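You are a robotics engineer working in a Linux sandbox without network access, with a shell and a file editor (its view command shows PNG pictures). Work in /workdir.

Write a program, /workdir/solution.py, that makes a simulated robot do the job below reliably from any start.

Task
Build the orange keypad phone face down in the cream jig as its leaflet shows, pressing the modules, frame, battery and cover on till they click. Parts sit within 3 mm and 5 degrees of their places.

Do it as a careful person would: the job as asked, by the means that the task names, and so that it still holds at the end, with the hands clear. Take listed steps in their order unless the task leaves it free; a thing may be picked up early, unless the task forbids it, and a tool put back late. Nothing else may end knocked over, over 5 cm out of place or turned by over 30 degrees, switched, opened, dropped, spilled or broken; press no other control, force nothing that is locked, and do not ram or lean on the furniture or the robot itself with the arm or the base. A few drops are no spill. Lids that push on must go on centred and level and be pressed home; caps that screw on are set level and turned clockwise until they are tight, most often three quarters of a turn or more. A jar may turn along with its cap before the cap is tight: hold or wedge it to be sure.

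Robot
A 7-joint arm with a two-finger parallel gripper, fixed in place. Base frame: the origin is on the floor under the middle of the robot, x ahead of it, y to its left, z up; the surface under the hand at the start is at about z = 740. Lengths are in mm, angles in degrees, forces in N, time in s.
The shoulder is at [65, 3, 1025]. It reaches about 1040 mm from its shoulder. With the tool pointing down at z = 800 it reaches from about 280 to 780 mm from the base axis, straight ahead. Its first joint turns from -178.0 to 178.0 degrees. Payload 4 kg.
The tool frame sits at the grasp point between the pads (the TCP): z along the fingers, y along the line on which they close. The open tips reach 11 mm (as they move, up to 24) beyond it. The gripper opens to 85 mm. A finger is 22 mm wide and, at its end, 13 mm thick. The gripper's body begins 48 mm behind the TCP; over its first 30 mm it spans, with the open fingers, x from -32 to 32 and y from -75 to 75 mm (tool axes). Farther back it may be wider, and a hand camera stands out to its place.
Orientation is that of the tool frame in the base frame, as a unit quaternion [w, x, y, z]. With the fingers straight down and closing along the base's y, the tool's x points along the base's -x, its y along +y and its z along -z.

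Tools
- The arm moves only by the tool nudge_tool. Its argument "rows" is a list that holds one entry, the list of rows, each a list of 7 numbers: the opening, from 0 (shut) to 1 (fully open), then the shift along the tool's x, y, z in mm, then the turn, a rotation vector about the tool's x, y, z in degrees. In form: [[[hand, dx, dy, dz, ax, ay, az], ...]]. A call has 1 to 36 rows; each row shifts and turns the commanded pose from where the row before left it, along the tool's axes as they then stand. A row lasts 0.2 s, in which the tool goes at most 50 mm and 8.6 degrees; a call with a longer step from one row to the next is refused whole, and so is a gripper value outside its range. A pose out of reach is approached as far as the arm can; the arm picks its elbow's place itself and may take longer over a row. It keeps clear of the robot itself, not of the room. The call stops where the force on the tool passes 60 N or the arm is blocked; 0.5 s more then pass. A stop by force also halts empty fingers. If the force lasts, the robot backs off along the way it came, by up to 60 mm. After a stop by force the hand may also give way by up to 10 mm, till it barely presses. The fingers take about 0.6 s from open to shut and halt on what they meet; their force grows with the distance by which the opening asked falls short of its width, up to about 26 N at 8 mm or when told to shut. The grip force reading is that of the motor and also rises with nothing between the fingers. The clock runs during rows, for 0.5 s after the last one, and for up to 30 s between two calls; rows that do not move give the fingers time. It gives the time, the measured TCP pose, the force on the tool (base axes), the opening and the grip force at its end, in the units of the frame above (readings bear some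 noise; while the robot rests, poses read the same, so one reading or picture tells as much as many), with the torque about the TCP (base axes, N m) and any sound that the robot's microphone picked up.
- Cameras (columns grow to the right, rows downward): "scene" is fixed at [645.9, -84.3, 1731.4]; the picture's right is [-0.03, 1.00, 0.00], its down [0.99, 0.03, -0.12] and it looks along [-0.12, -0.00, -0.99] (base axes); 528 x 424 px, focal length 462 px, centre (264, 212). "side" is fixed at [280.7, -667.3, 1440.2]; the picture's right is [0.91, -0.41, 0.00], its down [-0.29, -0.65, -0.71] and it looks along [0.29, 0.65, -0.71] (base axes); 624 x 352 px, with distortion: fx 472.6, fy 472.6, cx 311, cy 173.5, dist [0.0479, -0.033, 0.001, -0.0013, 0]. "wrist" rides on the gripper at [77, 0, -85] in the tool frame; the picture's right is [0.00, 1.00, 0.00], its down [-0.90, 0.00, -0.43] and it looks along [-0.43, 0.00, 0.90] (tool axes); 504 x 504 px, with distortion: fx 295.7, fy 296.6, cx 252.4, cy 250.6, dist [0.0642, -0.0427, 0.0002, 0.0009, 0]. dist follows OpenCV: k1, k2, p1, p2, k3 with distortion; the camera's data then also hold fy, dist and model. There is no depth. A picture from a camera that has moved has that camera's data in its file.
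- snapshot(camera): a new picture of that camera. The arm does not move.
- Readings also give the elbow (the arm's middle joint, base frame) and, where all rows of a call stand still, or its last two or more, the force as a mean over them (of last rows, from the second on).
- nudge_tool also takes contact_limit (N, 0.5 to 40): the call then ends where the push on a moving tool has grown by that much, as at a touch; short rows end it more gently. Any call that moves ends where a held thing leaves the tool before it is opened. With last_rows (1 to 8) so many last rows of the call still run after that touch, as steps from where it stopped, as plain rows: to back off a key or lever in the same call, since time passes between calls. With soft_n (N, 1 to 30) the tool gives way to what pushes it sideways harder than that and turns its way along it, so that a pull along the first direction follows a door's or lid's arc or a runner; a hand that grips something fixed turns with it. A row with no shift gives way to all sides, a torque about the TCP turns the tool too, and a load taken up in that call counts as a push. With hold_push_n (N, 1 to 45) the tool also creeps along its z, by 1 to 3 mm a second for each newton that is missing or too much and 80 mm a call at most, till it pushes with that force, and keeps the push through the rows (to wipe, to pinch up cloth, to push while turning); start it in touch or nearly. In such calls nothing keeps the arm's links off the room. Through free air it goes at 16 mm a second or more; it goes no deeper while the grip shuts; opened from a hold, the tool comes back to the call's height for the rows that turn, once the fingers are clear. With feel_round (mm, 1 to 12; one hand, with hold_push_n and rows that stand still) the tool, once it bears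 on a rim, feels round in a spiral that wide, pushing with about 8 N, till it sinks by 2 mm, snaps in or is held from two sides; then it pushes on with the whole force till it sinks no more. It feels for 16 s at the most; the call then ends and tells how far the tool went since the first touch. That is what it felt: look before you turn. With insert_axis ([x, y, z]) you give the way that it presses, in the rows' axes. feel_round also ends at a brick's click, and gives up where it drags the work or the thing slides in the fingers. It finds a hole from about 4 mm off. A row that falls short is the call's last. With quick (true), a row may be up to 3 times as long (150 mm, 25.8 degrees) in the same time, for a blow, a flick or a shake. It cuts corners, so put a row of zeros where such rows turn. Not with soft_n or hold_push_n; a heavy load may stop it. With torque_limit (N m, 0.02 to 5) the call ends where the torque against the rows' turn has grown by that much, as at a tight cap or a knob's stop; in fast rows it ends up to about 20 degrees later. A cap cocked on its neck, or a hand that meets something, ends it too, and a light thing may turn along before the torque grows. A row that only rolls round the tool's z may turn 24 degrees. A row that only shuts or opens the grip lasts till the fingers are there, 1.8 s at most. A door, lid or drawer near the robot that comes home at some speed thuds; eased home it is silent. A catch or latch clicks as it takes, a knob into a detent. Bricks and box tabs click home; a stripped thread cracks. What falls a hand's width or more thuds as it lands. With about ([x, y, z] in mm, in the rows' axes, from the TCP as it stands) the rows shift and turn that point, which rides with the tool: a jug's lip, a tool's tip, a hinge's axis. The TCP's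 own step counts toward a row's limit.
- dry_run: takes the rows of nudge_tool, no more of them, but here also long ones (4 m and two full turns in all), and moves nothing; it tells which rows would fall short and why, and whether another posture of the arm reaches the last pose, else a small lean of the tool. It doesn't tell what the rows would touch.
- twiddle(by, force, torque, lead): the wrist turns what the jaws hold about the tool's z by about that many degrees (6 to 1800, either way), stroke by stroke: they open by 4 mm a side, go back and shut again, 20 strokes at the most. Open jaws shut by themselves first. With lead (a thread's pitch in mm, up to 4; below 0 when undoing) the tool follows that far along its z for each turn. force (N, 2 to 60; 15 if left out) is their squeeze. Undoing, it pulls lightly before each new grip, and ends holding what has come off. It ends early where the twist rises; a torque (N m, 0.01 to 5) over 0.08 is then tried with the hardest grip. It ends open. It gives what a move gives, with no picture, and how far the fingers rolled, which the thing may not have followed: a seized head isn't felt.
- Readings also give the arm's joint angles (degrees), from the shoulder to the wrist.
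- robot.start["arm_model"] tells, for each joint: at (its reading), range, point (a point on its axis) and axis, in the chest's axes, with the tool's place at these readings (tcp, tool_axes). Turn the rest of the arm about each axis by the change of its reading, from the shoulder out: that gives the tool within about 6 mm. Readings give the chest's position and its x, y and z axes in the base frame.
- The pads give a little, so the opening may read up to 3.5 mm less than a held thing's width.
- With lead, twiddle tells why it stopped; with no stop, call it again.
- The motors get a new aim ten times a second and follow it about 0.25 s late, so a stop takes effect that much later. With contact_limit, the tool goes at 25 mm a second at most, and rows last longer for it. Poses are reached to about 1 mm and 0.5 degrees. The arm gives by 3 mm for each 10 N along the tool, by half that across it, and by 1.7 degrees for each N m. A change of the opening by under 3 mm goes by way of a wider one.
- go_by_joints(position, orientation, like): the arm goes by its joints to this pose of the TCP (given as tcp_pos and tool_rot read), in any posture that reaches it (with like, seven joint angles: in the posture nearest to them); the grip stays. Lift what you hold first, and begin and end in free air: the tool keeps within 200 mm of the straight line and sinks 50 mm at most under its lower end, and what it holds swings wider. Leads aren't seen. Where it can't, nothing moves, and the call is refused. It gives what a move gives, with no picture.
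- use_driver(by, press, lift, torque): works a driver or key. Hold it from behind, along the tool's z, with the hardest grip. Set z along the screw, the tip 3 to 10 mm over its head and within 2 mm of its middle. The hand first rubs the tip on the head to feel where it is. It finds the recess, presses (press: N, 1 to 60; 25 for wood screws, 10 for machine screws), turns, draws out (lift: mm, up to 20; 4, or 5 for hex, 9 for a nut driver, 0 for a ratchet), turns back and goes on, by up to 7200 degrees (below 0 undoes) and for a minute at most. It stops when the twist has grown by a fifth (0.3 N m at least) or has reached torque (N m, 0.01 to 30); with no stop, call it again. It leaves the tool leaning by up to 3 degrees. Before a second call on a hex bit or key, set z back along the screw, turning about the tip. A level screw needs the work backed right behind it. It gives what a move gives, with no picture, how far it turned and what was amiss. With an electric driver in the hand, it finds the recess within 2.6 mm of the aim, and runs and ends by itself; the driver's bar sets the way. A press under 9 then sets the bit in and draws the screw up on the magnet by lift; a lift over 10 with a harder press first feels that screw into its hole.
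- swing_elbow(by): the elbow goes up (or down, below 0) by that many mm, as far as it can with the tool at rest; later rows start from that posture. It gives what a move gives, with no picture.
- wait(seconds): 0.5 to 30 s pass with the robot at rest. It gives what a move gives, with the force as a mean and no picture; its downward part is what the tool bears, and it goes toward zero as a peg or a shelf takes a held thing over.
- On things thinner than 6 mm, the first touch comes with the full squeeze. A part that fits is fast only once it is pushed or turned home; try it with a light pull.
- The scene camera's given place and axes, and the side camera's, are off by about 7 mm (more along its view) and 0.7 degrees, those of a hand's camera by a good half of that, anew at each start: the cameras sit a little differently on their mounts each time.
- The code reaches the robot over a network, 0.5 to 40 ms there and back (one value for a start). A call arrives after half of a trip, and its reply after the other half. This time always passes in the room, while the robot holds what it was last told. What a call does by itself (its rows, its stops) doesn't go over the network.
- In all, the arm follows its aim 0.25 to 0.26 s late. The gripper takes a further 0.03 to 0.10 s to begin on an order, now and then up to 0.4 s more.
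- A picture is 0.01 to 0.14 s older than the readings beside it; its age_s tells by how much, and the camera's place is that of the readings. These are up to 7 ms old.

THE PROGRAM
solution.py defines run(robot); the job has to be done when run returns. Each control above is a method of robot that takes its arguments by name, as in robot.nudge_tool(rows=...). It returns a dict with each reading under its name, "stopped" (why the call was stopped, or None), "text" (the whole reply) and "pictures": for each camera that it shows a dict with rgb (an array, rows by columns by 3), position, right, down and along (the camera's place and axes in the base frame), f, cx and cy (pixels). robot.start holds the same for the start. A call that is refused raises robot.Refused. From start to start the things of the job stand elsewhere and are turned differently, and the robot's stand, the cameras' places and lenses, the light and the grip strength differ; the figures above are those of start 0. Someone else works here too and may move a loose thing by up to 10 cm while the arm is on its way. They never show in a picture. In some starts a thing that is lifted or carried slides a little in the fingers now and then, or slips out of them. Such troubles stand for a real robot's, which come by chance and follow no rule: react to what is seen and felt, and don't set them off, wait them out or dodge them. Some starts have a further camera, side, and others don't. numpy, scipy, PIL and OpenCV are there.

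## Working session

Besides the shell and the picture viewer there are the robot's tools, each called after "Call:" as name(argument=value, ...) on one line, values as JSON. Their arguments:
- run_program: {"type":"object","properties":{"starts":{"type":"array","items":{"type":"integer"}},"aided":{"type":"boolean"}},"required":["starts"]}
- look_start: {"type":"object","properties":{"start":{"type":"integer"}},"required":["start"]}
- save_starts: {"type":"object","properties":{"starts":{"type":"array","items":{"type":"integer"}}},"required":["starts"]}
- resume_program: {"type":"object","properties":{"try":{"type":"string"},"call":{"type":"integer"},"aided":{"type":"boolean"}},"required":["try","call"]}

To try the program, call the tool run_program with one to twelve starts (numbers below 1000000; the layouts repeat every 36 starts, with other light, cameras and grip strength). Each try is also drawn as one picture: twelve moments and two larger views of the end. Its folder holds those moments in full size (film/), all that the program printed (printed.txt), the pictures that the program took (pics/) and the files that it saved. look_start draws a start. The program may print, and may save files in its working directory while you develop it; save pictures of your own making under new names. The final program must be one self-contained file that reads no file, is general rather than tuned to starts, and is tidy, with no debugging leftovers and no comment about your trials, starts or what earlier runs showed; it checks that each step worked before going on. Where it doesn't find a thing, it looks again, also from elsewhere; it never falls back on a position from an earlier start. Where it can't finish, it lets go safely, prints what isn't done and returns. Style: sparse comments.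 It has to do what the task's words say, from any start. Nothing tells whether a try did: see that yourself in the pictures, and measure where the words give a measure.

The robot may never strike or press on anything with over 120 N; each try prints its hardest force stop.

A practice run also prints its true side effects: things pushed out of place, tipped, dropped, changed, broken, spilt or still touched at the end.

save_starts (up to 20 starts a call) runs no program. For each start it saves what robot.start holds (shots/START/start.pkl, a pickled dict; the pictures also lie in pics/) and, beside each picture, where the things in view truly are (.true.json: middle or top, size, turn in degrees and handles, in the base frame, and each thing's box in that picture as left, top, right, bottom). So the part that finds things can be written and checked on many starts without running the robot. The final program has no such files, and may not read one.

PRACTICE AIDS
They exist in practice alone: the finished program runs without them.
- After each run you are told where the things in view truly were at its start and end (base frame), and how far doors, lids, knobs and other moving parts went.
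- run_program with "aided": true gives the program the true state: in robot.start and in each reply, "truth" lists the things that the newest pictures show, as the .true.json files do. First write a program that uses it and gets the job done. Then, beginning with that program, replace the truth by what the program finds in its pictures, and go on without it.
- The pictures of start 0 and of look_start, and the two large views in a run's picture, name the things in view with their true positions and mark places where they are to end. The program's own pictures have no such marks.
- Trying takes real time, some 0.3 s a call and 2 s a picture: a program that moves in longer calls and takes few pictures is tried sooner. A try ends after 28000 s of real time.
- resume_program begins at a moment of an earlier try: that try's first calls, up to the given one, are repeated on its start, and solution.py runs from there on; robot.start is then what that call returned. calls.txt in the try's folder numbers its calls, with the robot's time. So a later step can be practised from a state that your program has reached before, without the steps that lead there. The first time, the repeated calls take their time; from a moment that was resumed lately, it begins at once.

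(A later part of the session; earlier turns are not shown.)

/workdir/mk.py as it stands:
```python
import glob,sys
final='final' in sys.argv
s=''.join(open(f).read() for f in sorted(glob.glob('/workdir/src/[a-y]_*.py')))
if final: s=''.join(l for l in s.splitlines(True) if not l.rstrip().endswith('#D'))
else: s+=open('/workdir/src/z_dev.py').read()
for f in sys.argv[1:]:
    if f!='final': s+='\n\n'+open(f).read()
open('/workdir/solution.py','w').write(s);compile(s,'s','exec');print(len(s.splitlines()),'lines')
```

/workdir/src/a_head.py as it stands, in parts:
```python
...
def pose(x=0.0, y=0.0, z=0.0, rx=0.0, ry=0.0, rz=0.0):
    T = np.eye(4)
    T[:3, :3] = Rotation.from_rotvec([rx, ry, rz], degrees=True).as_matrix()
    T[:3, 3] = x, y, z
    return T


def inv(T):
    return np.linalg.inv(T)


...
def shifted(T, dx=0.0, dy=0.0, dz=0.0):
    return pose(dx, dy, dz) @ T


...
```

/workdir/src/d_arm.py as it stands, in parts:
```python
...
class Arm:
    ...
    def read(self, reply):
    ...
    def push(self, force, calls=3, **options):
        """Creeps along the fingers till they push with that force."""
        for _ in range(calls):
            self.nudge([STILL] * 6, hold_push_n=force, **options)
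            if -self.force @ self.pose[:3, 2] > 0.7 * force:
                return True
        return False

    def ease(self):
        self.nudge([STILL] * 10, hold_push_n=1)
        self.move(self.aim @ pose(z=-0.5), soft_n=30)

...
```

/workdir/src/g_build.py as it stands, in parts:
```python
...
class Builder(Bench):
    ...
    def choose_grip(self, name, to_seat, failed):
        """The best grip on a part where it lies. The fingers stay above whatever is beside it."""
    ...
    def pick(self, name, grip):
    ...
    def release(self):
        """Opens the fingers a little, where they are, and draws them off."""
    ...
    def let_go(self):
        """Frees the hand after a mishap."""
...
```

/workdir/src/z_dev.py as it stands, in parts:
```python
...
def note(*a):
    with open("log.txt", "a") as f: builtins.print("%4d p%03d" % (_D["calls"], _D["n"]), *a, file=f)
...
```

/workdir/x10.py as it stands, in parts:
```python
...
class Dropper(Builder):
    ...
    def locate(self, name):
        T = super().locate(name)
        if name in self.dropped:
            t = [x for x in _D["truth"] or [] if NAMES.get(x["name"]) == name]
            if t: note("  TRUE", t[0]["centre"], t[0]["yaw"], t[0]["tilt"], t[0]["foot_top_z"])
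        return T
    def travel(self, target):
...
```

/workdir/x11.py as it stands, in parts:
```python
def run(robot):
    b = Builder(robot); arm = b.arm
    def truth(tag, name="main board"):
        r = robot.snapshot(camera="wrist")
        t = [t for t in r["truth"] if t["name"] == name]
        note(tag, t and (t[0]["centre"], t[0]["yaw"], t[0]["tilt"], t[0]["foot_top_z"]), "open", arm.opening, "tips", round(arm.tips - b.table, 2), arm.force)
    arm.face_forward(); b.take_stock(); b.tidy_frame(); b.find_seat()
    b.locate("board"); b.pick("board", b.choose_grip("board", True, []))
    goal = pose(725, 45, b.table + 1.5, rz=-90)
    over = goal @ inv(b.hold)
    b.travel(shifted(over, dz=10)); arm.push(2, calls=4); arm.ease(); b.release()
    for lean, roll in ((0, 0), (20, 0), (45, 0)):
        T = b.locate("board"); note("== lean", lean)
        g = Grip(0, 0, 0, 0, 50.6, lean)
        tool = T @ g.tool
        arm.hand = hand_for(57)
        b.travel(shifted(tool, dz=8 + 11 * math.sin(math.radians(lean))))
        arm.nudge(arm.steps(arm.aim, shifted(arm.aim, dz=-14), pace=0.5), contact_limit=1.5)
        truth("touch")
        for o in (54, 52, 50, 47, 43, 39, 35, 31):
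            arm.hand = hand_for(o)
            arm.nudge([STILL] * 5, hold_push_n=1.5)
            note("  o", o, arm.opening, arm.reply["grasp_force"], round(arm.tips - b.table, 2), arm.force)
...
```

```bash
cd /workdir && cat src/f_job.py
```

```text
# ---------------------------------------------------------------- finding things

LANDMARKS = ("keypad", "display", "battery")
SURVEY = [(520, 40, 5), (520, 310, 5), (680, 310, 12), (680, 40, 12), (680, -230, 12), (520, -230, 5)]
SURVEY_SHIFTS = [(0, 0), (-50, -70), (-30, 70)]
CARRY_HEIGHT, SAFE_HEIGHT, KIT_MARGIN = 36, 100, 23


class Bench:
    """Knows where the things are, and moves the hand about to look at them."""

    def __init__(self, robot):
        self.robot, self.arm, self.mount = robot, Arm(robot), Mount()
        self.table, self.tray = 740.0, np.eye(4)
        self.where, self.nests, self.trays = {}, {}, {}
        self.showing, self.handled, self.fitted = dict(SHAPES), set(), []
        self.held = self.grip = self.hold = self.phone = None

    def upset(self, name):
        return self.showing[name] is not SHAPES[name]

    def floor_at(self, name, points, margin=1.5):
        """The height of what lies under or over points, apart from the named thing. Things count as larger by margin."""
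        solids = [(shape.faces[0], T) for shape, T in self.trays.items()]
        solids += [(PEDESTALS[other], T) for other, T in self.nests.items()]
        solids += [(self.showing[other].faces[0], T) for other, T in self.where.items() if other != name]
        floor = np.full(points.shape[:-1], self.table)
        for face, T in solids:
            own = apply(inv(T), points)
            distance = face.distance(own[..., :2])
            top = face.z - 2.5 * (distance < -3.5) * (face is SHAPES["housing"].faces[0])
            floor = np.maximum(floor, (distance < margin) * (points[..., 2] + (top - own[..., 2]) / max(T[2, 2], 0.5)))
        return floor

    def buried(self, name, shape, T):
        """Whether a small part would lie inside something else, whose own features must have passed for it."""
        middle = apply(T, (0, 0, shape.height / 2))
        return shape.small and self.floor_at(name, middle, -0.5) > middle[2] + 0.5

    def outside(self, points):
        """How far each point lies outside the ground that the kit takes up."""
        kit = [p for shape, T in self.trays.items() for p in apply(T, shape.corners)]
        kit = kit or apply(self.tray, [(x, y, 0) for x in (-105, 105) for y in (-105, 105)])
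        hull = cv2.convexHull(np.float32(kit)[:, :2].copy())
        return np.array([max(0.0, -cv2.pointPolygonTest(hull, (x, y), True)) for x, y, _ in points])

    def clear_height(self, tool):
        """The TCP's height at which the fingers and their load clear what stands on the table."""
        reach = tip_reach(85 * self.arm.hand)
        points = np.array([(x, y * (43 * self.arm.hand + 13), reach) for x in (-11, 11) for y in (-1, 1)])
        if self.held:
            points = np.vstack([points, apply(self.hold, self.showing[self.held].corners)])
        points = apply(tool, points)
        height = CARRY_HEIGHT if self.outside(points).max() < KIT_MARGIN else SAFE_HEIGHT
        level = max([self.table + height] + [apply(T, self.showing[name].corners)[:, 2].max() + 8
                                             for name, T in self.where.items() if name != self.held])
        return tool[2, 3] + level - points[:, 2].min()

    def travel(self, target):
        ends = self.arm.aim, target
        level = max(self.clear_height(between(*ends, share)) for share in np.linspace(0, 1, 9))
        self.arm.move(*[raised(tool, level) for tool in ends], target, pace=25 if self.held else 35)
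        if 2.5 < self.arm.miss(target) < 20:
            self.arm.aim = self.arm.pose.copy()
            self.arm.move(target)

    def snapshot(self):
        self.arm.read(self.robot.wait(seconds=0.5))
        reply = self.robot.snapshot(camera="wrist")
        note_picture(self, reply)  #D
        return View(reply["pictures"]["wrist"], self.arm.pose[:3, 3], self.arm.opening, self.mount)

    def view_from(self, tool):
        self.arm.hand = 1.0
        self.travel(raised(tool, self.clear_height(tool)))
        return self.snapshot()

    def look(self, shape, T, aside=0.0, height=None, ahead=0.22):
        point = apply(T, (0, 0, shape.top))
        point[2] = max(point[2], self.table + 14)
        height = height or max(125, 1.15 * shape.h + 5)
        return self.view_from(vantage(point, height, azimuth(point) / 2, ahead * height, aside))

    def survey(self, dx, dy):
        return [self.view_from(pose(x + dx, y + dy, self.table + 330, ry=-pitch) @ DOWNWARD @ pose(*-CAMERA[:3, 3]))
                for x, y, pitch in SURVEY]

    def stance(self, name, loose):
        """The height at which to seek a thing's foot, and the freedom to give its pose in a single view."""
        if name == "jig":
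            return self.table, LEVEL
        if loose:
            return self.table + NEST_HEIGHT / 2, LEVEL if SHAPES[name].small else FREE
        return self.table + NEST_HEIGHT, LEVEL

    def candidates(self, name, views, loose=False, near=None, least=0.05):
        """Where the views may show a thing, the likeliest first. Matches on other things, or far off, count for less."""
        found, shapes = [], [SHAPES[name], *(UPSET[name] if loose and SHAPES[name].small else ())]
        for view, shape in itertools.product(views, shapes):
            for merit, T in sightings(view, shape, *self.stance(name, loose), yaw_of(self.tray), count=6 if loose and shape.small else 2):
                if merit < 0.13 or not -12 < T[2, 3] - self.table < 35 or tilt_of(T) > 40:
                    continue
                if any(SHAPES[other].distance(apply(inv(place), T[:3, 3])[:2]) < (0 if shape.small else 4)
                       for other, place in {**self.nests, **self.where}.items() if other not in (name, "jig")):
                    merit *= 0.6
                if near is not None:
                    merit /= 1 + (gap(T, near) / 200) ** 4
                if self.trays:
                    merit /= 1 + (self.outside([T[:3, 3]])[0] / 110) ** 4
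                found.append((merit, T))
        found.sort(key=first, reverse=True)
        distinct = [item for i, item in enumerate(found) if all(gap(item[1], T) > 15 for _, T in found[:i])]
        note("  cand", name, [(round(m, 2), S(T)) for m, T in distinct[:2]])  #D
        return [T for merit, T in distinct[:4] if merit > least]

    def guesses(self, name):
        """Places to look for a thing: where it last was, then what ever wider searches turn up."""
        shape, last = SHAPES[name], self.where.get(name)
        if last is not None:
            yield last
            views = [self.look(shape, last, aside, 230, ahead) for aside, ahead in ((-60, 0.25), (60, 0.25), (0, 0.6))]
            yield from self.candidates(name, views, True, last)
        for shift in reversed(SURVEY_SHIFTS):
            yield from self.candidates(name, self.survey(*shift), True)

    def measure(self, name, guess):
        """From two close views: the shape that a thing shows, and its pose. None if it isn't there."""
        upright, views, found, results = SHAPES[name], [], [], []
        shapes, slack = [upright, *UPSET.get(name, ())], self.stance(name, True)[1]
        for aside in (0, -55 if guess[1, 3] > 0 else 55):
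            views.append(self.look(upright, guess, aside))
            found += [(merit / (1 + (gap(T, guess) / (upright.h + 10)) ** 2), shape, views[-1], T) for shape in shapes
                      for merit, T in sightings(views[-1], shape, guess[2, 3], slack, yaw_of(self.tray), guess[:3, 3])
                      if merit > 0.13]
            if not found:
                return None
            guess = max(found, key=first)[-1]
        floors = [self.table + height for height in ((0,) if name == "jig" else FLOORS)]
        for shape in shapes:
            sighted = [(view, T) for _, seen, view, T in found
                       if gap(T, guess) < upright.h / 2 + 6 and (seen is shape or not upright.small)]
            if not sighted:
                continue
            T, agree = stereo_fit(views, shape, sighted, LEVEL if name == "jig" else FREE, floors)
            colour = max(colour_match(view, shape, T) for view in views)
            marks = marks_shown(views, shape, T) if upright.small and shape is upright else 0
            note("  measured", name, shapes.index(shape), S(T), round(agree, 2), round(colour, 2), round(marks, 2), self.buried(name, shape, T))  #D
            sure = agree > {SHAPES["frame"]: 0.66, UNDERSIDE: 0.6}.get(shape, 0.5) and colour > 0.3
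            if sure and T[2, 3] < self.table + 40 and not self.buried(name, shape, T):
                results.append((agree * colour * (1 + marks), shape, T))
        return max(results, key=first)[1:] if results else None

    def locate(self, name):
        for guess in self.guesses(name):
            result = self.measure(name, guess)
            if result:
                self.showing[name], T = result
                self.where[name] = T
                if name in self.nests and gap(T, self.nests[name]) < 5 and self.on_nest(T) and name not in self.handled:
                    self.nests[name] = T
                note("  located", name, self.upset(name), S(T))  #D
                return T
        raise Unfinished(f"the {name} is nowhere to be seen")

    def on_nest(self, T):
        return abs(T[2, 3] - self.table - NEST_HEIGHT) < 0.5 and tilt_of(T) < 1

    def correct_height(self, dz):
        """The camera, and so all that it has seen, is higher by dz than was thought."""
        self.mount.place = pose(z=-dz) @ self.mount.place
        for poses in (self.where, self.nests, self.trays):
            poses.update({name: shifted(T, dz=dz) for name, T in poses.items()})

    def calibrate(self):
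        """Works out where the camera sits by viewing the same parts with the hand turned different ways."""
        point, heading = self.tray[:3, 3], yaw_of(self.tray) + 90
        views = [self.view_from(vantage(point, height, heading + turn, ahead))
                 for height, turn, ahead in ((160, -80, 35), (160, 80, 35), (140, 0, 10), (230, 0, 140))]
        poses, edges = self.where, []
        for name, guess in poses.items():
            for view in views:
                for merit, T in sightings(view, SHAPES[name], guess[2, 3], FREE, centre=guess[:3, 3], count=1):
                    if merit > 0.3:
                        edges.append((name, Edges(view, SHAPES[name], T, 2)))
        if len({e.view for _, e in edges}) < len(views):
            return None
        for softness in (50, 15, 4, 2):
            poses = adjust(self.mount, poses, edges, softness)
        for reach in (3, 2, 1.5):
            edges = [(name, Edges(e.view, SHAPES[name], poses[name], reach)) for name, e in edges]
            poses = adjust(self.mount, poses, edges, 0.6 * reach)
        agree = np.concatenate([(np.abs(e.misfit(poses[name])) < 0.8) & (e.weight > 0) for name, e in edges]).mean()
        self.where.update(poses)
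        self.correct_height(self.table + NEST_HEIGHT - np.median([poses[name][2, 3] for name in dict(edges)]))
        note("calibrated", (inv(CAMERA) @ self.mount.place)[:3, 3], turn_of(inv(CAMERA) @ self.mount.place), round(agree, 2), len(edges), [S(self.where[n]) for n in poses])  #D
        return views if agree > 0.6 else None

    def take_stock(self):
        for shift in SURVEY_SHIFTS:
            self.mount.place, self.where, views = CAMERA, {}, self.survey(*shift)
            self.where = {name: T for name in LANDMARKS for T in self.candidates(name, views)[:1]}
            if len(self.where) > 1:
                mean = np.mean(list(self.where.values()), axis=0)
                self.tray = pose(*mean[:3, 3], rz=yaw_of(mean))
                closer = self.calibrate()
                if closer:
                    break
        else:
            raise Unfinished("the tray of modules is nowhere to be seen")
        views += closer[-1:]
        for name in sorted(set(PARTS) - {"frame", *self.where}, key=lambda name: (-SHAPES[name].h, name)):
            found = self.candidates(name, views, near=self.tray @ pose(y=80) if SHAPES[name].small else None, least=0.21)
            self.where[name] = found[0] if found else self.locate(name)
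        self.nests = {name: pose(*T[:2, 3], self.table + NEST_HEIGHT, rz=yaw_of(T)) for name, T in self.where.items()}
        for shape, places in TRAYS.items():
            seeds = [shifted(self.nests[name], dz=-NEST_HEIGHT) @ inv(place) for name, place in places.items() if name in self.nests]
            fits = [fit(views, shape, seed) for seed in seeds]
            T = self.trays[shape] = max(fits, key=lambda item: item[1] - 0.01 * min(gap(item[0], seed) for seed in seeds))[0]
            note("tray", [(S(T), round(a, 2)) for T, a in fits], [S(T) for T in seeds])  #D
            self.nests.update({name: shifted(T @ place, dz=NEST_HEIGHT) for name, place in places.items() if name not in self.nests})
        for name, near in (("jig", (self.nests["speaker"] + self.nests["board"]) / 2), ("frame", None)):
            found = self.candidates(name, views, True, near, least=0.3)
            self.where[name] = found[0] if found else self.locate(name)
        note("stock", {n: S(T) for n, T in self.where.items()})  #D

    def hidden_by(self, names):
        def covered(points, view):
            hidden = np.zeros(len(points), bool)
            for name in names:
                own, eye = apply(inv(self.where[name]), points), apply(inv(self.where[name]), view.camera[:3, 3])
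                for z in (0, SHAPES[name].top):
                    share = np.clip((z - own[:, 2:]) / (eye[2] - own[:, 2:]), 0, 1)
                    hidden |= SHAPES[name].distance((own + share * (eye - own))[:, :2]) < 0.8
            return hidden
        return covered
```

```bash
cd /workdir && cat src/g_build.py
```

```text
# ---------------------------------------------------------------- building the phone

class Builder(Bench):
    def trespass(self, tool, width):
        """A cost for a hand that is low over the ground beyond the trays."""
        hand = apply(tool, [(x, y * (49 + 0.35 * width), -44) for x in (-32, 32) for y in (-1, 1)] + [(95, 0, -70)])
        low = np.clip((self.table + SAFE_HEIGHT - 10 - hand[:, 2]) / 15, 0, 1)
        return max(0.0, ((self.outside(hand) - KIT_MARGIN) * low).max()) / 4

    def rest_for(self, name):
        """Where to put a part down for a change of grip. An upset module goes where there is room to tip it over."""
        if self.upset(name) and SHAPES[name].small:
            return self.nests["housing"] @ pose(rz=90)
        nest = self.nests[PARTS[name].spare if PARTS[name].spare in self.fitted else name]
        return pose(*nest[:3, 3], rz=yaw_of(self.nests[name]))

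    def choose_grip(self, name, to_seat, failed):
        """The best grip on a part where it lies. The fingers stay above whatever is beside it."""
        shape, T, best = self.showing[name], self.where[name], (np.inf, None)
        for cost, grip in grips_for(name, shape, T):
            if cost > best[0]:
                break
            fingers = on_fingers(FINGER, T @ grip.tool, grip.width)
            lift = max(0.0, (self.floor_at(name, fingers) + 0.3 - fingers[..., 2]).max())
            grip.tool = inv(T) @ shifted(T @ grip.tool, dz=lift)
            if grip.final and not (to_seat and lift < 0.2 and (self.on_nest(T) or not shape.small)):
                grip.final, cost = False, cost + 4
            cost += lift / 2 + 2 * max(0.0, 3.2 - grip.bite(shape)) ** 2 + 2 * sum(map(grip.likeness, failed))
            if cost < best[0]:
                goal = self.phone @ PARTS[name].seat if grip.final else self.rest_for(name)
                cost += strain(T @ grip.tool) + strain(goal @ grip.tool) + self.trespass(T @ grip.tool, grip.width)
                best = min(best, (cost, grip), key=first)
        note("  grip", best[1].label, best[1].final, "cost", round(best[0], 1), "bite", round(best[1].bite(shape), 1))  #D
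        return best[1]

    def awkwardness(self, name, T):
        """A cost for a part that is drawn to T: where it can't sink flat on the ground, or leaves the fingers no room."""
        shape, flat = self.showing[name], pose(*T[:2, 3], rz=yaw_of(T))
        under = self.floor_at(name, apply(flat, shape.grid))
        level = min(np.median(under), apply(T, shape.grid)[:, 2].min() + 1)
        beside = [on_fingers(FINGERTIP, flat @ Grip(0, 0, y * shape.h, 0, shape.w, 0).tool, shape.w) for y in (-0.42, 0, 0.42)]
        bite = level + shape.top - 0.3 - self.floor_at(name, np.array(beside)).max(axis=(1, 2)).min()
        return (under.max() - level + 2 * np.clip(3.2 - bite, 0, 4) ** 2
                + max(0.0, self.outside(apply(T, shape.corners)).max() - KIT_MARGIN) / 4)

    def drag(self, name):
        """Draws a part that gives the fingers no hold to a better place, with their tips on its top."""
        arm, shape, T = self.arm, self.showing[name], self.where[name]
        spot = apply(T, (*(PARTS[name].spot or (0, 0))[:2], shape.top))
        tool = pose(*spot, rz=azimuth(spot)) @ pose(z=tip_reach(0)) @ DOWNWARD
        body = np.vstack([apply(T, shape.grid), *on_fingers(FINGERTIP, tool, 0)])

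        def blocked(shift):
            return (self.floor_at(name, body + shift, 0) - body[:, 2]).max()

        ways, at_first = [], max(0.0, blocked(0))
        for angle in np.radians(yaw_of(T) + np.arange(0, 360, 22.5)):
            for distance in range(6, 130, 6):
                shift = distance * np.array([math.cos(angle), math.sin(angle), 0])
                if distance > 6 and blocked(shift) > at_first + 1 or overreach(shifted(tool, *shift)):
                    break
                ways.append((self.awkwardness(name, shifted(T, *shift)) + distance / 25 + 10 * (blocked(shift) > at_first + 1), shift))
        cost, shift = min(ways, key=first, default=(0, np.zeros(3)))
        note("  drag", shift, round(cost, 1), round(self.awkwardness(name, T), 1))  #D
        arm.hand = 0.0
        self.travel(shifted(tool, dz=6 + 15 * math.tan(math.radians(tilt_of(T)))))
        arm.push(2.5, calls=4)
        start = arm.pose
        arm.nudge(arm.steps(arm.aim, shifted(arm.aim, *shift), pace=2), hold_push_n=2.5, contact_limit=6)
        self.where[name] = shifted(T, *(arm.pose - start)[:2, 3])
        arm.ease()
        arm.withdraw(12)

    def holding(self):
        return self.arm.opening > max(self.grip.width - 3.5, 0.4 * self.grip.width)

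    def pick(self, name, grip):
        arm, shape, T = self.arm, self.showing[name], self.where[name]
        arm.hand = hand_for(grip.width + 11)
        approach = T @ grip.tool @ pose(z=-shape.height - 6)
        self.travel(approach)
        if arm.miss(approach) > 3:
            raise Mishap(f"the {name} is out of reach this way")
        seen, agree = fit([self.snapshot()], shape, T, (50, 50, 0, 0, 0, 0 if shape.small else 50), (4, 3, 2, 1.5))
        note("  before", S(inv(T) @ seen), round(agree, 2))  #D
        if agree < 0.4 or gap(seen, T) > 2:
            raise Mishap(f"the {name} is no longer where it was")
        T = self.where[name] = shifted(T, *(seen[:3, 3] - T[:3, 3]) / 2)
        target = T @ grip.tool
        if grip.final or self.on_nest(T) and not self.upset(name):
            arm.move(target @ pose(z=-1), pace=2.5, contact_limit=3)
            arm.settle(target, (1.0, 0.7, 0.4))
        else:
            closing = (tip_reach(grip.width) - tip_reach(arm.opening)) * -target[2, 2]
            arm.move(shifted(target, dz=5), pace=2.5, contact_limit=3)
            arm.settle(shifted(target, dz=5), (0.7, 0.7, 1.0))
            arm.sound(closing + 6, closing + 0.5)
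        self.handled.add(name)
        arm.set_opening(*(max(0, grip.width + extra) for extra in (2, -1.5, -5, -9)))
        off = inv(target) @ arm.pose
        self.held, self.grip = name, grip
        self.hold = inv(grip.tool @ pose(off[0, 3], 0, off[2, 3], ry=turn_of(off)[1]))
        note("  shut", arm.opening, arm.force, off[:3, 3])  #D
        if not self.holding() or arm.opening > grip.width + 2:
            self.release()
            raise Mishap(f"the grip on the {name} missed")
        self.lift(name)

    def lift(self, name):
        arm, start = self.arm, self.arm.aim
        arm.withdraw(12)
        if not self.holding():
            raise Mishap(f"the {name} slipped out")
        if not self.grip.final:
            arm.nudge([STILL] * 5)
            note("  weigh", arm.force)  #D
            if arm.force[2] < -1:
                arm.move(start, pace=2, soft_n=30)
                self.release()
                raise Mishap(f"the fingers caught more than the {name}")

    def release(self):
        """Opens the fingers a little, where they are, and draws them off."""
        arm, name, width = self.arm, self.held, max(self.arm.opening, self.grip.width)
        if self.holding():
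            self.where[name] = arm.pose @ self.hold
        arm.set_opening(width - 2.5, width + 1, width + 4.5)
        self.held = None
        arm.withdraw(self.showing[name].height + 6)

    def set_down(self, goal):
        over = goal @ inv(self.hold) @ pose(z=-4)
        lowest = on_fingers(FINGER, over, self.grip.width)[..., 2].min()
        over = shifted(over, dz=max(0.0, self.table + NEST_HEIGHT + 2.5 - lowest))
        self.travel(shifted(over, dz=6))
        self.arm.move(over, pace=2.5, contact_limit=3)
        self.arm.push(2.5, calls=5)
        note("  down", S(inv(goal) @ self.arm.pose @ self.hold), self.arm.opening)  #D
        self.arm.ease()
        self.release()

    def let_go(self):
        """Frees the hand after a mishap."""
        for _ in range(3):
            try:
                if self.held and not self.holding():
                    start, end = self.where[self.held], self.arm.pose @ self.hold
                    midway = end + (start - end) * min(0.7, 70 / (gap(start, end) + 1))
                    self.where[self.held] = pose(*midway[:2, 3], self.table + NEST_HEIGHT / 2, rz=yaw_of(start))
                    self.held = None
                self.arm.withdraw(12)
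                if self.held:
                    self.set_down(self.rest_for(self.held))
                return
            except Mishap as why:
                print(why)
        if self.held:
            self.arm.push(2.5, calls=8)
            self.release()

    def check_hold(self, name):
        """Measures how the part sits between the pads."""
        shape, view = SHAPES[name], self.snapshot()
        expected = view.tool @ self.hold
        T, agree = fit([view], shape, expected, (50, 50, 0, 0, 0, 0 if shape.small else 50))
        slid = gap(T, expected) > (1.5 if shape.small else 2.5)
        note("  hold", S(inv(expected) @ T), round(agree, 2), self.arm.opening)  #D
        if not shape.small:
            tipped, more = fit([view], shape, T, (50, 50, 20, 20, 0, 50))
            off = inv(T) @ tipped
            slid |= more > agree + 0.12 and (tilt_of(off) > 2.5 or abs(off[2, 3]) > 1.3)
            note("  hold free", S(off), round(more, 2))  #D
        if slid or agree < (0.35 if shape.small else 0.55) or not self.holding():
            raise Mishap(f"the {name} has slid in the fingers")
        if agree > 0.65:
            self.hold = inv(view.tool) @ T

    def insert(self, name):
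        arm, part, snaps = self.arm, PARTS[name], self.arm.snaps
        seat = self.phone @ part.seat
        self.travel(shifted(seat @ inv(self.hold), dz=part.hover + 7))
        self.check_hold(name)
        for dx, dy in ((0, -0.3), (0, 0.4), (0, -1), (0.7, -0.3), (-0.7, -0.3), (0, 1.1), (0, -1.7)):
            over = seat @ pose(dx, dy, part.hover) @ inv(self.hold)
            arm.move(over, pace=4)
            arm.settle(over, (0.3, 0.3, 1.0))
            note("  hover", S(inv(seat) @ arm.pose @ self.hold))  #D
            arm.push(3)
            note("  push3", S(inv(seat) @ arm.pose @ self.hold), arm.force)  #D
            arm.push(6)
            note("  push6", S(inv(seat) @ arm.pose @ self.hold), arm.force, arm.snaps - snaps)  #D
            home = arm.snaps > snaps or min((inv(seat) @ arm.pose @ self.hold)[2, 3], arm.tips - seat[2, 3] - part.rim) < 0.5
            arm.ease()
            if not self.holding():
                raise Mishap(f"the {name} slipped out")
            if home:
                self.release()
                return
            arm.move(arm.aim @ pose(z=-3), soft_n=30, pace=2)
        raise Mishap(f"the {name} does not go in")

    def press(self, name, forces):
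        """Presses on a part with shut fingers, no harder than it takes to snap. Tells how high it then stands."""
        arm, snaps = self.arm, self.arm.snaps
        spot = self.phone @ PARTS[name].seat @ pose(*PARTS[name].spot, rz=90)
        arm.hand = 0.0
        self.travel(spot @ pose(z=tip_reach(0) + 5) @ DOWNWARD)
        for force in forces:
            arm.push(force)
            height = arm.tips - spot[2, 3]
            note("  press", force, round(height, 2), arm.force, arm.snaps - snaps)  #D
            if arm.snaps > snaps:
                break
        arm.ease()
        arm.withdraw(10)
        return height

    def inspect(self, name):
        """Looks whether a part lies on its seat, and brings the phone's pose up to date."""
        view = self.look(SHAPES["housing"], self.phone @ pose(z=PARTS[name].seat[2, 3]))
        seat = self.phone @ PARTS[name].seat
        T, agree = refit(view, SHAPES[name], seat)
        turned = abs(wrap(yaw_of(T) - yaw_of(seat)))
        note("  inspect", S(inv(seat) @ T), round(agree, 2), round(colour_match(view, SHAPES[name], T), 2))  #D
        if agree < 0.4 or gap(T, seat) > 2 or turned > (6 if SHAPES[name].small else 2.5):
            return False
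        self.where[name] = T
        order = self.fitted + [name]
        base = [other for other in order if SHAPES[other].long][-1]
        expected = shifted(self.phone @ PARTS[base].seat, *(T - seat)[:2, 3] * (1 if base == name else 0.5))
        T, agree = refit(view, SHAPES[base], expected, self.hidden_by(order[order.index(base) + 1:]))
        note("  base", base, S(inv(self.phone @ PARTS[base].seat) @ T), round(agree, 2))  #D
        if agree > 0.5:
            self.phone = T @ inv(PARTS[base].seat)
        return True

    def secure(self, name, snaps):
        """Makes sure that a part which has been let go on its seat is home."""
        part = PARTS[name]
        seen = self.inspect(name)
        if part.snaps and self.arm.snaps > snaps:
            return True
        if not seen or not part.spot:
            return seen
        height = self.press(name, (4, 8, 14, 22, 30) if part.snaps else (4,))
        home = self.arm.snaps > snaps if part.snaps else height < 0.6
        return self.inspect(name) and home or part.snaps and home

    def roll(self, grips, goals):
        """Tips the frame a quarter turn, by the grip and to the goal that suit the arm best."""
        def cost(pair):
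            tools = [T @ pair[0].tool for T in (self.where["frame"], pair[1])]
            return sum(strain(tool) + 10 * max(0.0, tilt_of(tool @ DOWNWARD) - 55) for tool in tools)

        grip, goal = min(itertools.product(grips, goals), key=cost)
        note("  roll", grip.label, round(cost((grip, goal)), 1))  #D
        self.pick("frame", grip)
        self.set_down(goal)

    def turn_over(self):
        """Stands the upturned frame on its long side in the empty jig, and takes it on from there with a new grip."""
        jig = self.locate("jig") @ pose(z=JIG_HEIGHT)
        on_edge = [jig @ pose(z=UNDERSIDE.w / 2, ry=turn) @ pose(z=-UNDERSIDE.top / 2) for turn in (-90, 90)]
        self.roll([Grip(turn, 0, -63, 11.7, 2, 48) for turn in (-90, 90)], on_edge)
        self.where["frame"], self.showing["frame"] = self.where["frame"] @ FLIP, SHAPES["frame"]
        self.roll([Grip(turn, 0, -55.2, 14.5, 17.5, 48) for turn in (-90, 90)], [place @ pose(rz=turn) for place in (self.nests["frame"], jig) for turn in (180, 0)])

    def tip_over(self, name):
        """Turns an upset module onto its next face. It is held by the pads' corners, with the hand leaning far over."""
        shape, rest, T = self.showing[name], self.rest_for(name), self.where[name]
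        turned = wrap(yaw_of(T) - yaw_of(rest), shape.period) if shape.period else 0
        self.where[name] = pose(*T[:3, 3], rz=yaw_of(rest) + turned)
        self.pick(name, Grip(0, 0, 8, 9.9, shape.w, 60))
        self.set_down(rest @ pose(0, -3, shape.height / 2, rx=-80) @ pose(z=-shape.height / 2))
        self.where[name] = rest

    def on_rest(self, name):
        shape, rest, T = self.showing[name], self.rest_for(name), self.where[name]
        return gap(T, rest) < 14 and (not shape.period or abs(wrap(yaw_of(T) - yaw_of(rest), shape.period)) < 25)

    def tidy_frame(self):
        """A frame that lies about goes on its own nest, right side up, before the work begins."""
        failed, nest = [], self.nests["frame"]
        for _ in range(10):
            try:
                T = self.locate("frame")
                if gap(T, nest) > 12 or abs(wrap(yaw_of(T) - yaw_of(nest))) > 10:
                    failed.append(self.choose_grip("frame", False, failed))
                    self.pick("frame", failed[-1])
                    self.set_down(nest)
                    failed.pop()
                elif self.upset("frame"):
                    self.turn_over()
                else:
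                    return
            except Mishap as why:
                print(why)
                self.let_go()
        raise Unfinished("the frame could not be moved out of the way")

    def find_seat(self):
        """Measures the jig by sight, and its height by touch."""
        arm, jig = self.arm, self.locate("jig")
        view = self.snapshot()

        def darkness(y):
            lines = [[(x, y + dy, JIG_HEIGHT) for x in range(-28, 29)] for dy in (0, 6.5 * np.sign(y))]
            label, margin = view.sample(view.project(apply(jig, lines))).mean(axis=(1, 2))
            return 1 - label / margin

        note("  label", round(darkness(-77.5), 2), round(darkness(77.5), 2))  #D
        if darkness(77.5) > darkness(-77.5):
            self.where["jig"] = jig = jig @ pose(rz=180)
        arm.hand = 0.0
        self.travel(jig @ pose(z=JIG_HEIGHT + tip_reach(0) + 8, rz=90) @ DOWNWARD)
        if not arm.push(3, calls=4):
            raise Unfinished("the jig was not felt where it was seen")
        dz = arm.tips + 0.1 - self.table - JIG_HEIGHT
        note("  touch", round(dz, 2))  #D
        arm.withdraw(10)
        self.correct_height(dz)
        self.table += dz
        self.phone = self.where["jig"] @ pose(z=JIG_HEIGHT)

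    def fit_part(self, name):
        failed = []
        for _ in range(16):
            try:
                T, snaps = self.locate(name), self.arm.snaps
                if self.upset(name) and SHAPES[name].small and self.on_rest(name):
                    self.tip_over(name)
                    continue
                if not self.upset(name) and gap(T, self.phone @ PARTS[name].seat) < 2 and self.secure(name, snaps):
                    return
                grip = self.choose_grip(name, True, failed)
                failed.append(grip)
                if not SHAPES[name].small and len(failed) % 3 == (1 if grip.bite(self.showing[name]) < 0.7 else 0):
                    self.drag(name)
                    continue
                self.pick(name, grip)
                failed.clear()
                if not grip.final:
                    self.set_down(self.rest_for(name))
                    continue
                self.insert(name)
                if self.secure(name, snaps):
                    return
                print(f"the {name} is not home yet")
            except Mishap as why:
                print(why)
                self.let_go()
        raise Unfinished(f"the {name} could not be fitted")

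    def build(self):
        self.arm.face_forward()
        self.take_stock()
        self.tidy_frame()
        self.find_seat()
        for name in PARTS:
            note("==", name)  #D
            self.fit_part(name)
            self.fitted.append(name)

    def stand_clear(self):
        if self.held:
            self.let_go()
        self.arm.move(raised(self.arm.aim, self.table + 150))


def run(robot):
    builder = Builder(robot)
    try:
        builder.build()
    except (Mishap, Unfinished, robot.Refused) as why:
        print(f"Stopped: {why}. Not fitted: {', '.join(name for name in PARTS if name not in builder.fitted)}.")
    else:
        print("The phone is built.")
    try:
        builder.stand_clear()
    except (Mishap, robot.Refused) as why:
        print(f"The hand could not be raised: {why}")
```

```bash
cd /workdir && python - <<'E'
s=open('x11.py').read()
s=s.replace('''    b.locate("board"); b.pick("board", b.choose_grip("board", True, []))
    goal = pose(725, 45, b.table + 1.5, rz=-90)
    over = goal @ inv(b.hold)
    b.travel(shifted(over, dz=10)); arm.push(2, calls=4); arm.ease(); b.release()
''','''    try:
        b.locate("board"); b.pick("board", b.choose_grip("board", True, []))
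        goal = pose(725, 45, b.table + 1.5, rz=-90)
        over = goal @ inv(b.hold)
        b.travel(shifted(over, dz=10)); arm.push(2, calls=4); arm.ease(); b.release()
    except Mishap as e:
        note(e); b.let_go()
''')
open('x11.py','w').write(s)
E
python mk.py x11.py
```

```text
1519 lines
```

Call:
run_program(starts=[33], aided=true)

```text
start 33: the program ran to its end; ended at 491 s after 266 calls; force stops 0; side effects: none; picture: runs/032_start33/film.png
truly, at the start (base frame, mm): front housing middle [522.0, 258.0, 757.0], turned -81.0 degrees; rubber keypad middle [466.0, -120.0, 755.0], turned -74.0 degrees; display module middle [484.0, -198.0, 754.0], turned -81.0 degrees; earpiece middle [594.0, -74.0, 754.0], turned -72.0 degrees; main board middle [537.0, 169.0, 754.0], turned -83.0 degrees; round loudspeaker middle [539.0, -102.0, 755.0], turned -77.0 degrees; camera block middle [636.0, -121.0, 756.0], turned -71.0 degrees; torch lamp middle [647.0, -171.0, 756.0], turned -77.0 degrees; buzzer motor middle [642.0, -63.0, 755.0], turned -82.0 degrees; middle frame middle [551.0, 63.0, 756.0], turned -88.0 degrees; block battery middle [567.0, -178.0, 757.0], turned -73.0 degrees; battery cover middle [695.0, 195.0, 754.0], turned -81.0 degrees; push button middle [505.0, 405.0, 757.0], turned -90.0 degrees; port bung middle [471.0, 439.0, 757.0], turned -87.0 degrees; charge display middle [539.0, 443.0, 757.0], turned -94.0 degrees; shell board middle [609.0, 227.0, 746.0], turned -81.0 degrees
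truly, at the end (base frame, mm): front housing middle [522.0, 258.0, 757.0], turned -81.0 degrees; rubber keypad middle [466.0, -120.0, 755.0], turned -74.0 degrees; display module middle [484.0, -198.0, 754.0], turned -81.0 degrees; earpiece middle [594.0, -74.0, 754.0], turned -72.0 degrees; main board middle [728.0, 54.0, 742.0], turned -89.0 degrees; round loudspeaker middle [539.0, -102.0, 755.0], turned -77.0 degrees; camera block middle [636.0, -121.0, 756.0], turned -71.0 degrees; torch lamp middle [647.0, -171.0, 756.0], turned -77.0 degrees; buzzer motor middle [642.0, -63.0, 755.0], turned -82.0 degrees; middle frame middle [683.0, 283.0, 755.0], turned -80.0 degrees; block battery middle [567.0, -178.0, 757.0], turned -73.0 degrees; battery cover middle [695.0, 195.0, 754.0], turned -81.0 degrees; module board middle [567.0, -137.0, 746.0], turned -77.0 degrees; keypad phone leaflet middle [936.0, 120.0, 873.0], turned -77.0 degrees; shell board middle [609.0, 227.0, 746.0], turned -81.0 degrees; power bank sleeve middle [685.0, 395.0, 781.0], turned -87.0 degrees
```

```bash
cd /workdir && sed -n '/== lean 0/,$p' runs/032_start33/log.txt | grep -v "stereo\|measured\|cand" | cut -c1-220
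```

```text
 107 p023 == lean 0
 109 p023     ! ["stopped in row 23: the force on the tool changed by as much as was asked; the commanded pose now lies on the row's line, as far along as the tool got"] stopped in row 23: the force on the tool changed b
 109 p023 touch ([725.0, 45.0, 742.0], -90.0, 0, [740.0, 743.0]) open 56.2 tips -0.23 [-0.3 -0.3  0.1]
 110 p023   o 54 54.4 1.2 -0.27 [-0.17 -0.53  2.04]
 111 p023   o 52 51.5 0.1 -0.31 [0.07 0.04 1.67]
 112 p023   o 50 50.0 0.3 -0.25 [0.04 0.   1.39]
 113 p023   o 47 50.0 8.8 -0.15 [-0.17 -0.02  1.32]
 114 p023   o 43 49.2 26.1 0.24 [-0.21 -0.12  1.37]
 114 p023 shut ([724.0, 45.0, 742.0], -90.0, 0, [740.0, 743.0]) open 49.2 tips 0.24 [-0.21 -0.12  1.37]
 115 p023 lifted ([725.0, 44.0, 751.0], -90.0, 0, [749.0, 752.0]) open 49.2 tips 9.24 [-1.3  0.1 -0.9]
 116 p023 shaken ([723.0, 45.0, 750.0], -90.0, 0, [748.0, 752.0]) open 49.2 tips 8.54 [-0.1 -0.7  0. ]
 126 p025   located board False (724.88 44.68 740.10 | 0.0 0.0 -89.68)
 126 p025 == lean 20
 128 p025     ! ["stopped in row 18: the force on the tool changed by as much as was asked; the commanded pose now lies on the row's line, as far along as the tool got"] stopped in row 18: the force on the tool changed b
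 128 p025 touch ([725.0, 44.0, 742.0], -90.0, 0, [740.0, 743.0]) open 57.3 tips 3.66 [ 0.4 -0.4  1. ]
 129 p025   o 54 54.3 0.8 3.53 [0.4  0.67 1.64]
 130 p025   o 52 51.2 0.2 3.59 [0.79 0.19 2.5 ]
 131 p025   o 50 50.1 0.3 3.62 [ 0.23 -0.16  1.18]
 132 p025   o 47 49.5 7.7 3.64 [ 0.13 -0.2   1.79]
 133 p025   o 43 43.5 0.0 4.63 [-0.69 -0.54  3.78]
 134 p025   o 39 39.8 0.3 4.42 [-0.2   0.    1.95]
 135 p025   o 35 34.1 1.2 4.86 [0.29 0.63 2.22]
 136 p025   o 31 31.2 1.2 4.83 [-0.59  0.08  1.19]
 136 p025 shut ([727.0, 48.0, 742.0], -90.0, 0, [740.0, 743.0]) open 31.2 tips 4.83 [-0.59  0.08  1.19]
 137 p025 lifted ([727.0, 47.0, 751.0], -90.0, 0, [749.0, 753.0]) open 31.2 tips 14.53 [-0.1  0.4  0.1]
 138 p025 shaken ([726.0, 48.0, 751.0], -90.0, 0, [750.0, 753.0]) open 31.2 tips 14.63 [0.3 0.3 0.4]
 148 p027   located board False (727.25 48.90 740.10 | 0.0 0.0 -89.33)
 148 p027 == lean 45
 150 p027     ! ["stopped in row 17: the force on the tool changed by as much as was asked; the commanded pose now lies on the row's line, as far along as the tool got"] stopped in row 17: the force on the tool changed b
 150 p027 touch ([727.0, 49.0, 742.0], -90.0, 0, [740.0, 743.0]) open 56.4 tips 7.65 [ 0.  -0.3  1.1]
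 151 p027   o 54 54.3 0.0 7.61 [-0.36 -0.11  1.74]
 152 p027   o 52 51.5 0.1 7.66 [ 0.12 -0.15  3.07]
 153 p027   o 50 50.4 1.5 7.78 [-0.3   0.09  2.44]
 154 p027   o 47 50.0 8.8 7.66 [ 0.03 -0.34  2.81]
 155 p027   o 43 42.2 0.7 8.79 [-0.36 -0.63  4.06]
 156 p027   o 39 38.4 0.1 8.7 [-0.37  0.07  1.6 ]
 157 p027   o 35 34.9 0.7 8.77 [0.14 0.06 1.98]
 158 p027   o 31 31.4 0.7 8.81 [-0.02  0.06  2.67]
 158 p027 shut ([728.0, 51.0, 742.0], -90.0, 0, [740.0, 743.0]) open 31.4 tips 8.81 [-0.02  0.06  2.67]
 159 p027 lifted ([727.0, 50.0, 742.0], -89.0, 0, [740.0, 743.0]) open 30.4 tips 18.1 [-0.9 -0.4  0.3]
 160 p027 shaken ([727.0, 50.0, 742.0], -89.0, 0, [740.0, 743.0]) open 30.4 tips 17.6 [ 0.5 -0.4  0.4]
 170 p029   located board False (727.13 50.63 740.10 | 0.0 0.0 -89.00)
 170 p029 == drag 1.5
 173 p029 touch ([727.0, 50.0, 742.0], -89.0, 0, [740.0, 743.0]) open 0.0 tips 2.0 [-0.13  0.2   1.79]
 174 p029 dragged ([727.0, 54.0, 742.0], -89.0, 0, [740.0, 743.0]) open 0.0 tips 2.2 [-0.4  0.6  0.5]
 184 p031   located board False (727.66 54.49 740.10 | 0.0 0.0 -89.07)
 184 p031 == drag 4
 187 p031 touch ([728.0, 54.0, 742.0], -89.0, 0, [740.0, 743.0]) open 0.2 tips 1.9 [-1.35 -0.29  4.09]
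 188 p031 dragged ([728.0, 47.0, 742.0], -89.0, 0, [740.0, 743.0]) open 0.2 tips 1.9 [0.2 2.5 5.1]
 198 p033   located board False (727.60 46.01 740.10 | 0.0 0.0 -88.48)
 198 p033 == drag 10
 201 p033 touch ([728.0, 46.0, 742.0], -89.0, 0, [740.0, 743.0]) open 0.0 tips 1.9 [-2.51 -0.68  9.97]
 202 p033 dragged ([730.0, 52.0, 742.0], -89.0, 0, [740.0, 743.0]) open 0.0 tips 1.8 [-1.3 -3.  10.4]
 212 p035   located board False (728.65 54.54 740.10 | 0.0 0.0 -88.81)
 212 p035 == push 0
 213 p035     ! ['out of reach, approached as far as the arm can: row 14 (row 14: joint 4 at its end (1 is at the shoulder); short by 14.0 mm and 0.0 degrees)'] None [780.5  48.  861.9] 0.0
 216 p035 touch ([728.0, 54.0, 742.0], -89.0, 0, [740.0, 743.0]) open 0.0 tips 82.2 [-0.08  0.07 -0.3 ]
 217 p035 pushed ([728.0, 54.0, 742.0], -89.0, 0, [740.0, 743.0]) open 0.0 tips 79.5 [-0.3  0.4 -0.5]
 227 p037   located board False (728.57 54.34 740.10 | 0.0 0.0 -88.82)
 227 p037 == push 90
 228 p037     ! ['out of reach, approached as far as the arm can: row 20 (row 20: joint 4 at its end (1 is at the shoulder); short by 14.0 mm and 8.0 degrees)'] None [781.1  41.6 862.3] 0.1
 231 p037 touch ([728.0, 54.0, 742.0], -89.0, 0, [740.0, 743.0]) open 0.1 tips 82.5 [ 0.08  0.12 -0.07]
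 232 p037 pushed ([728.0, 54.0, 742.0], -89.0, 0, [740.0, 743.0]) open 0.1 tips 78.4 [0.4 0.6 0. ]
 242 p039   located board False (728.44 54.55 740.10 | 0.0 0.0 -88.85)
 242 p039 end ([728.0, 54.0, 742.0], -89.0, 0, [740.0, 743.0]) open 85.2 tips 58.32 [ 0.03  0.09 -0.06]
```

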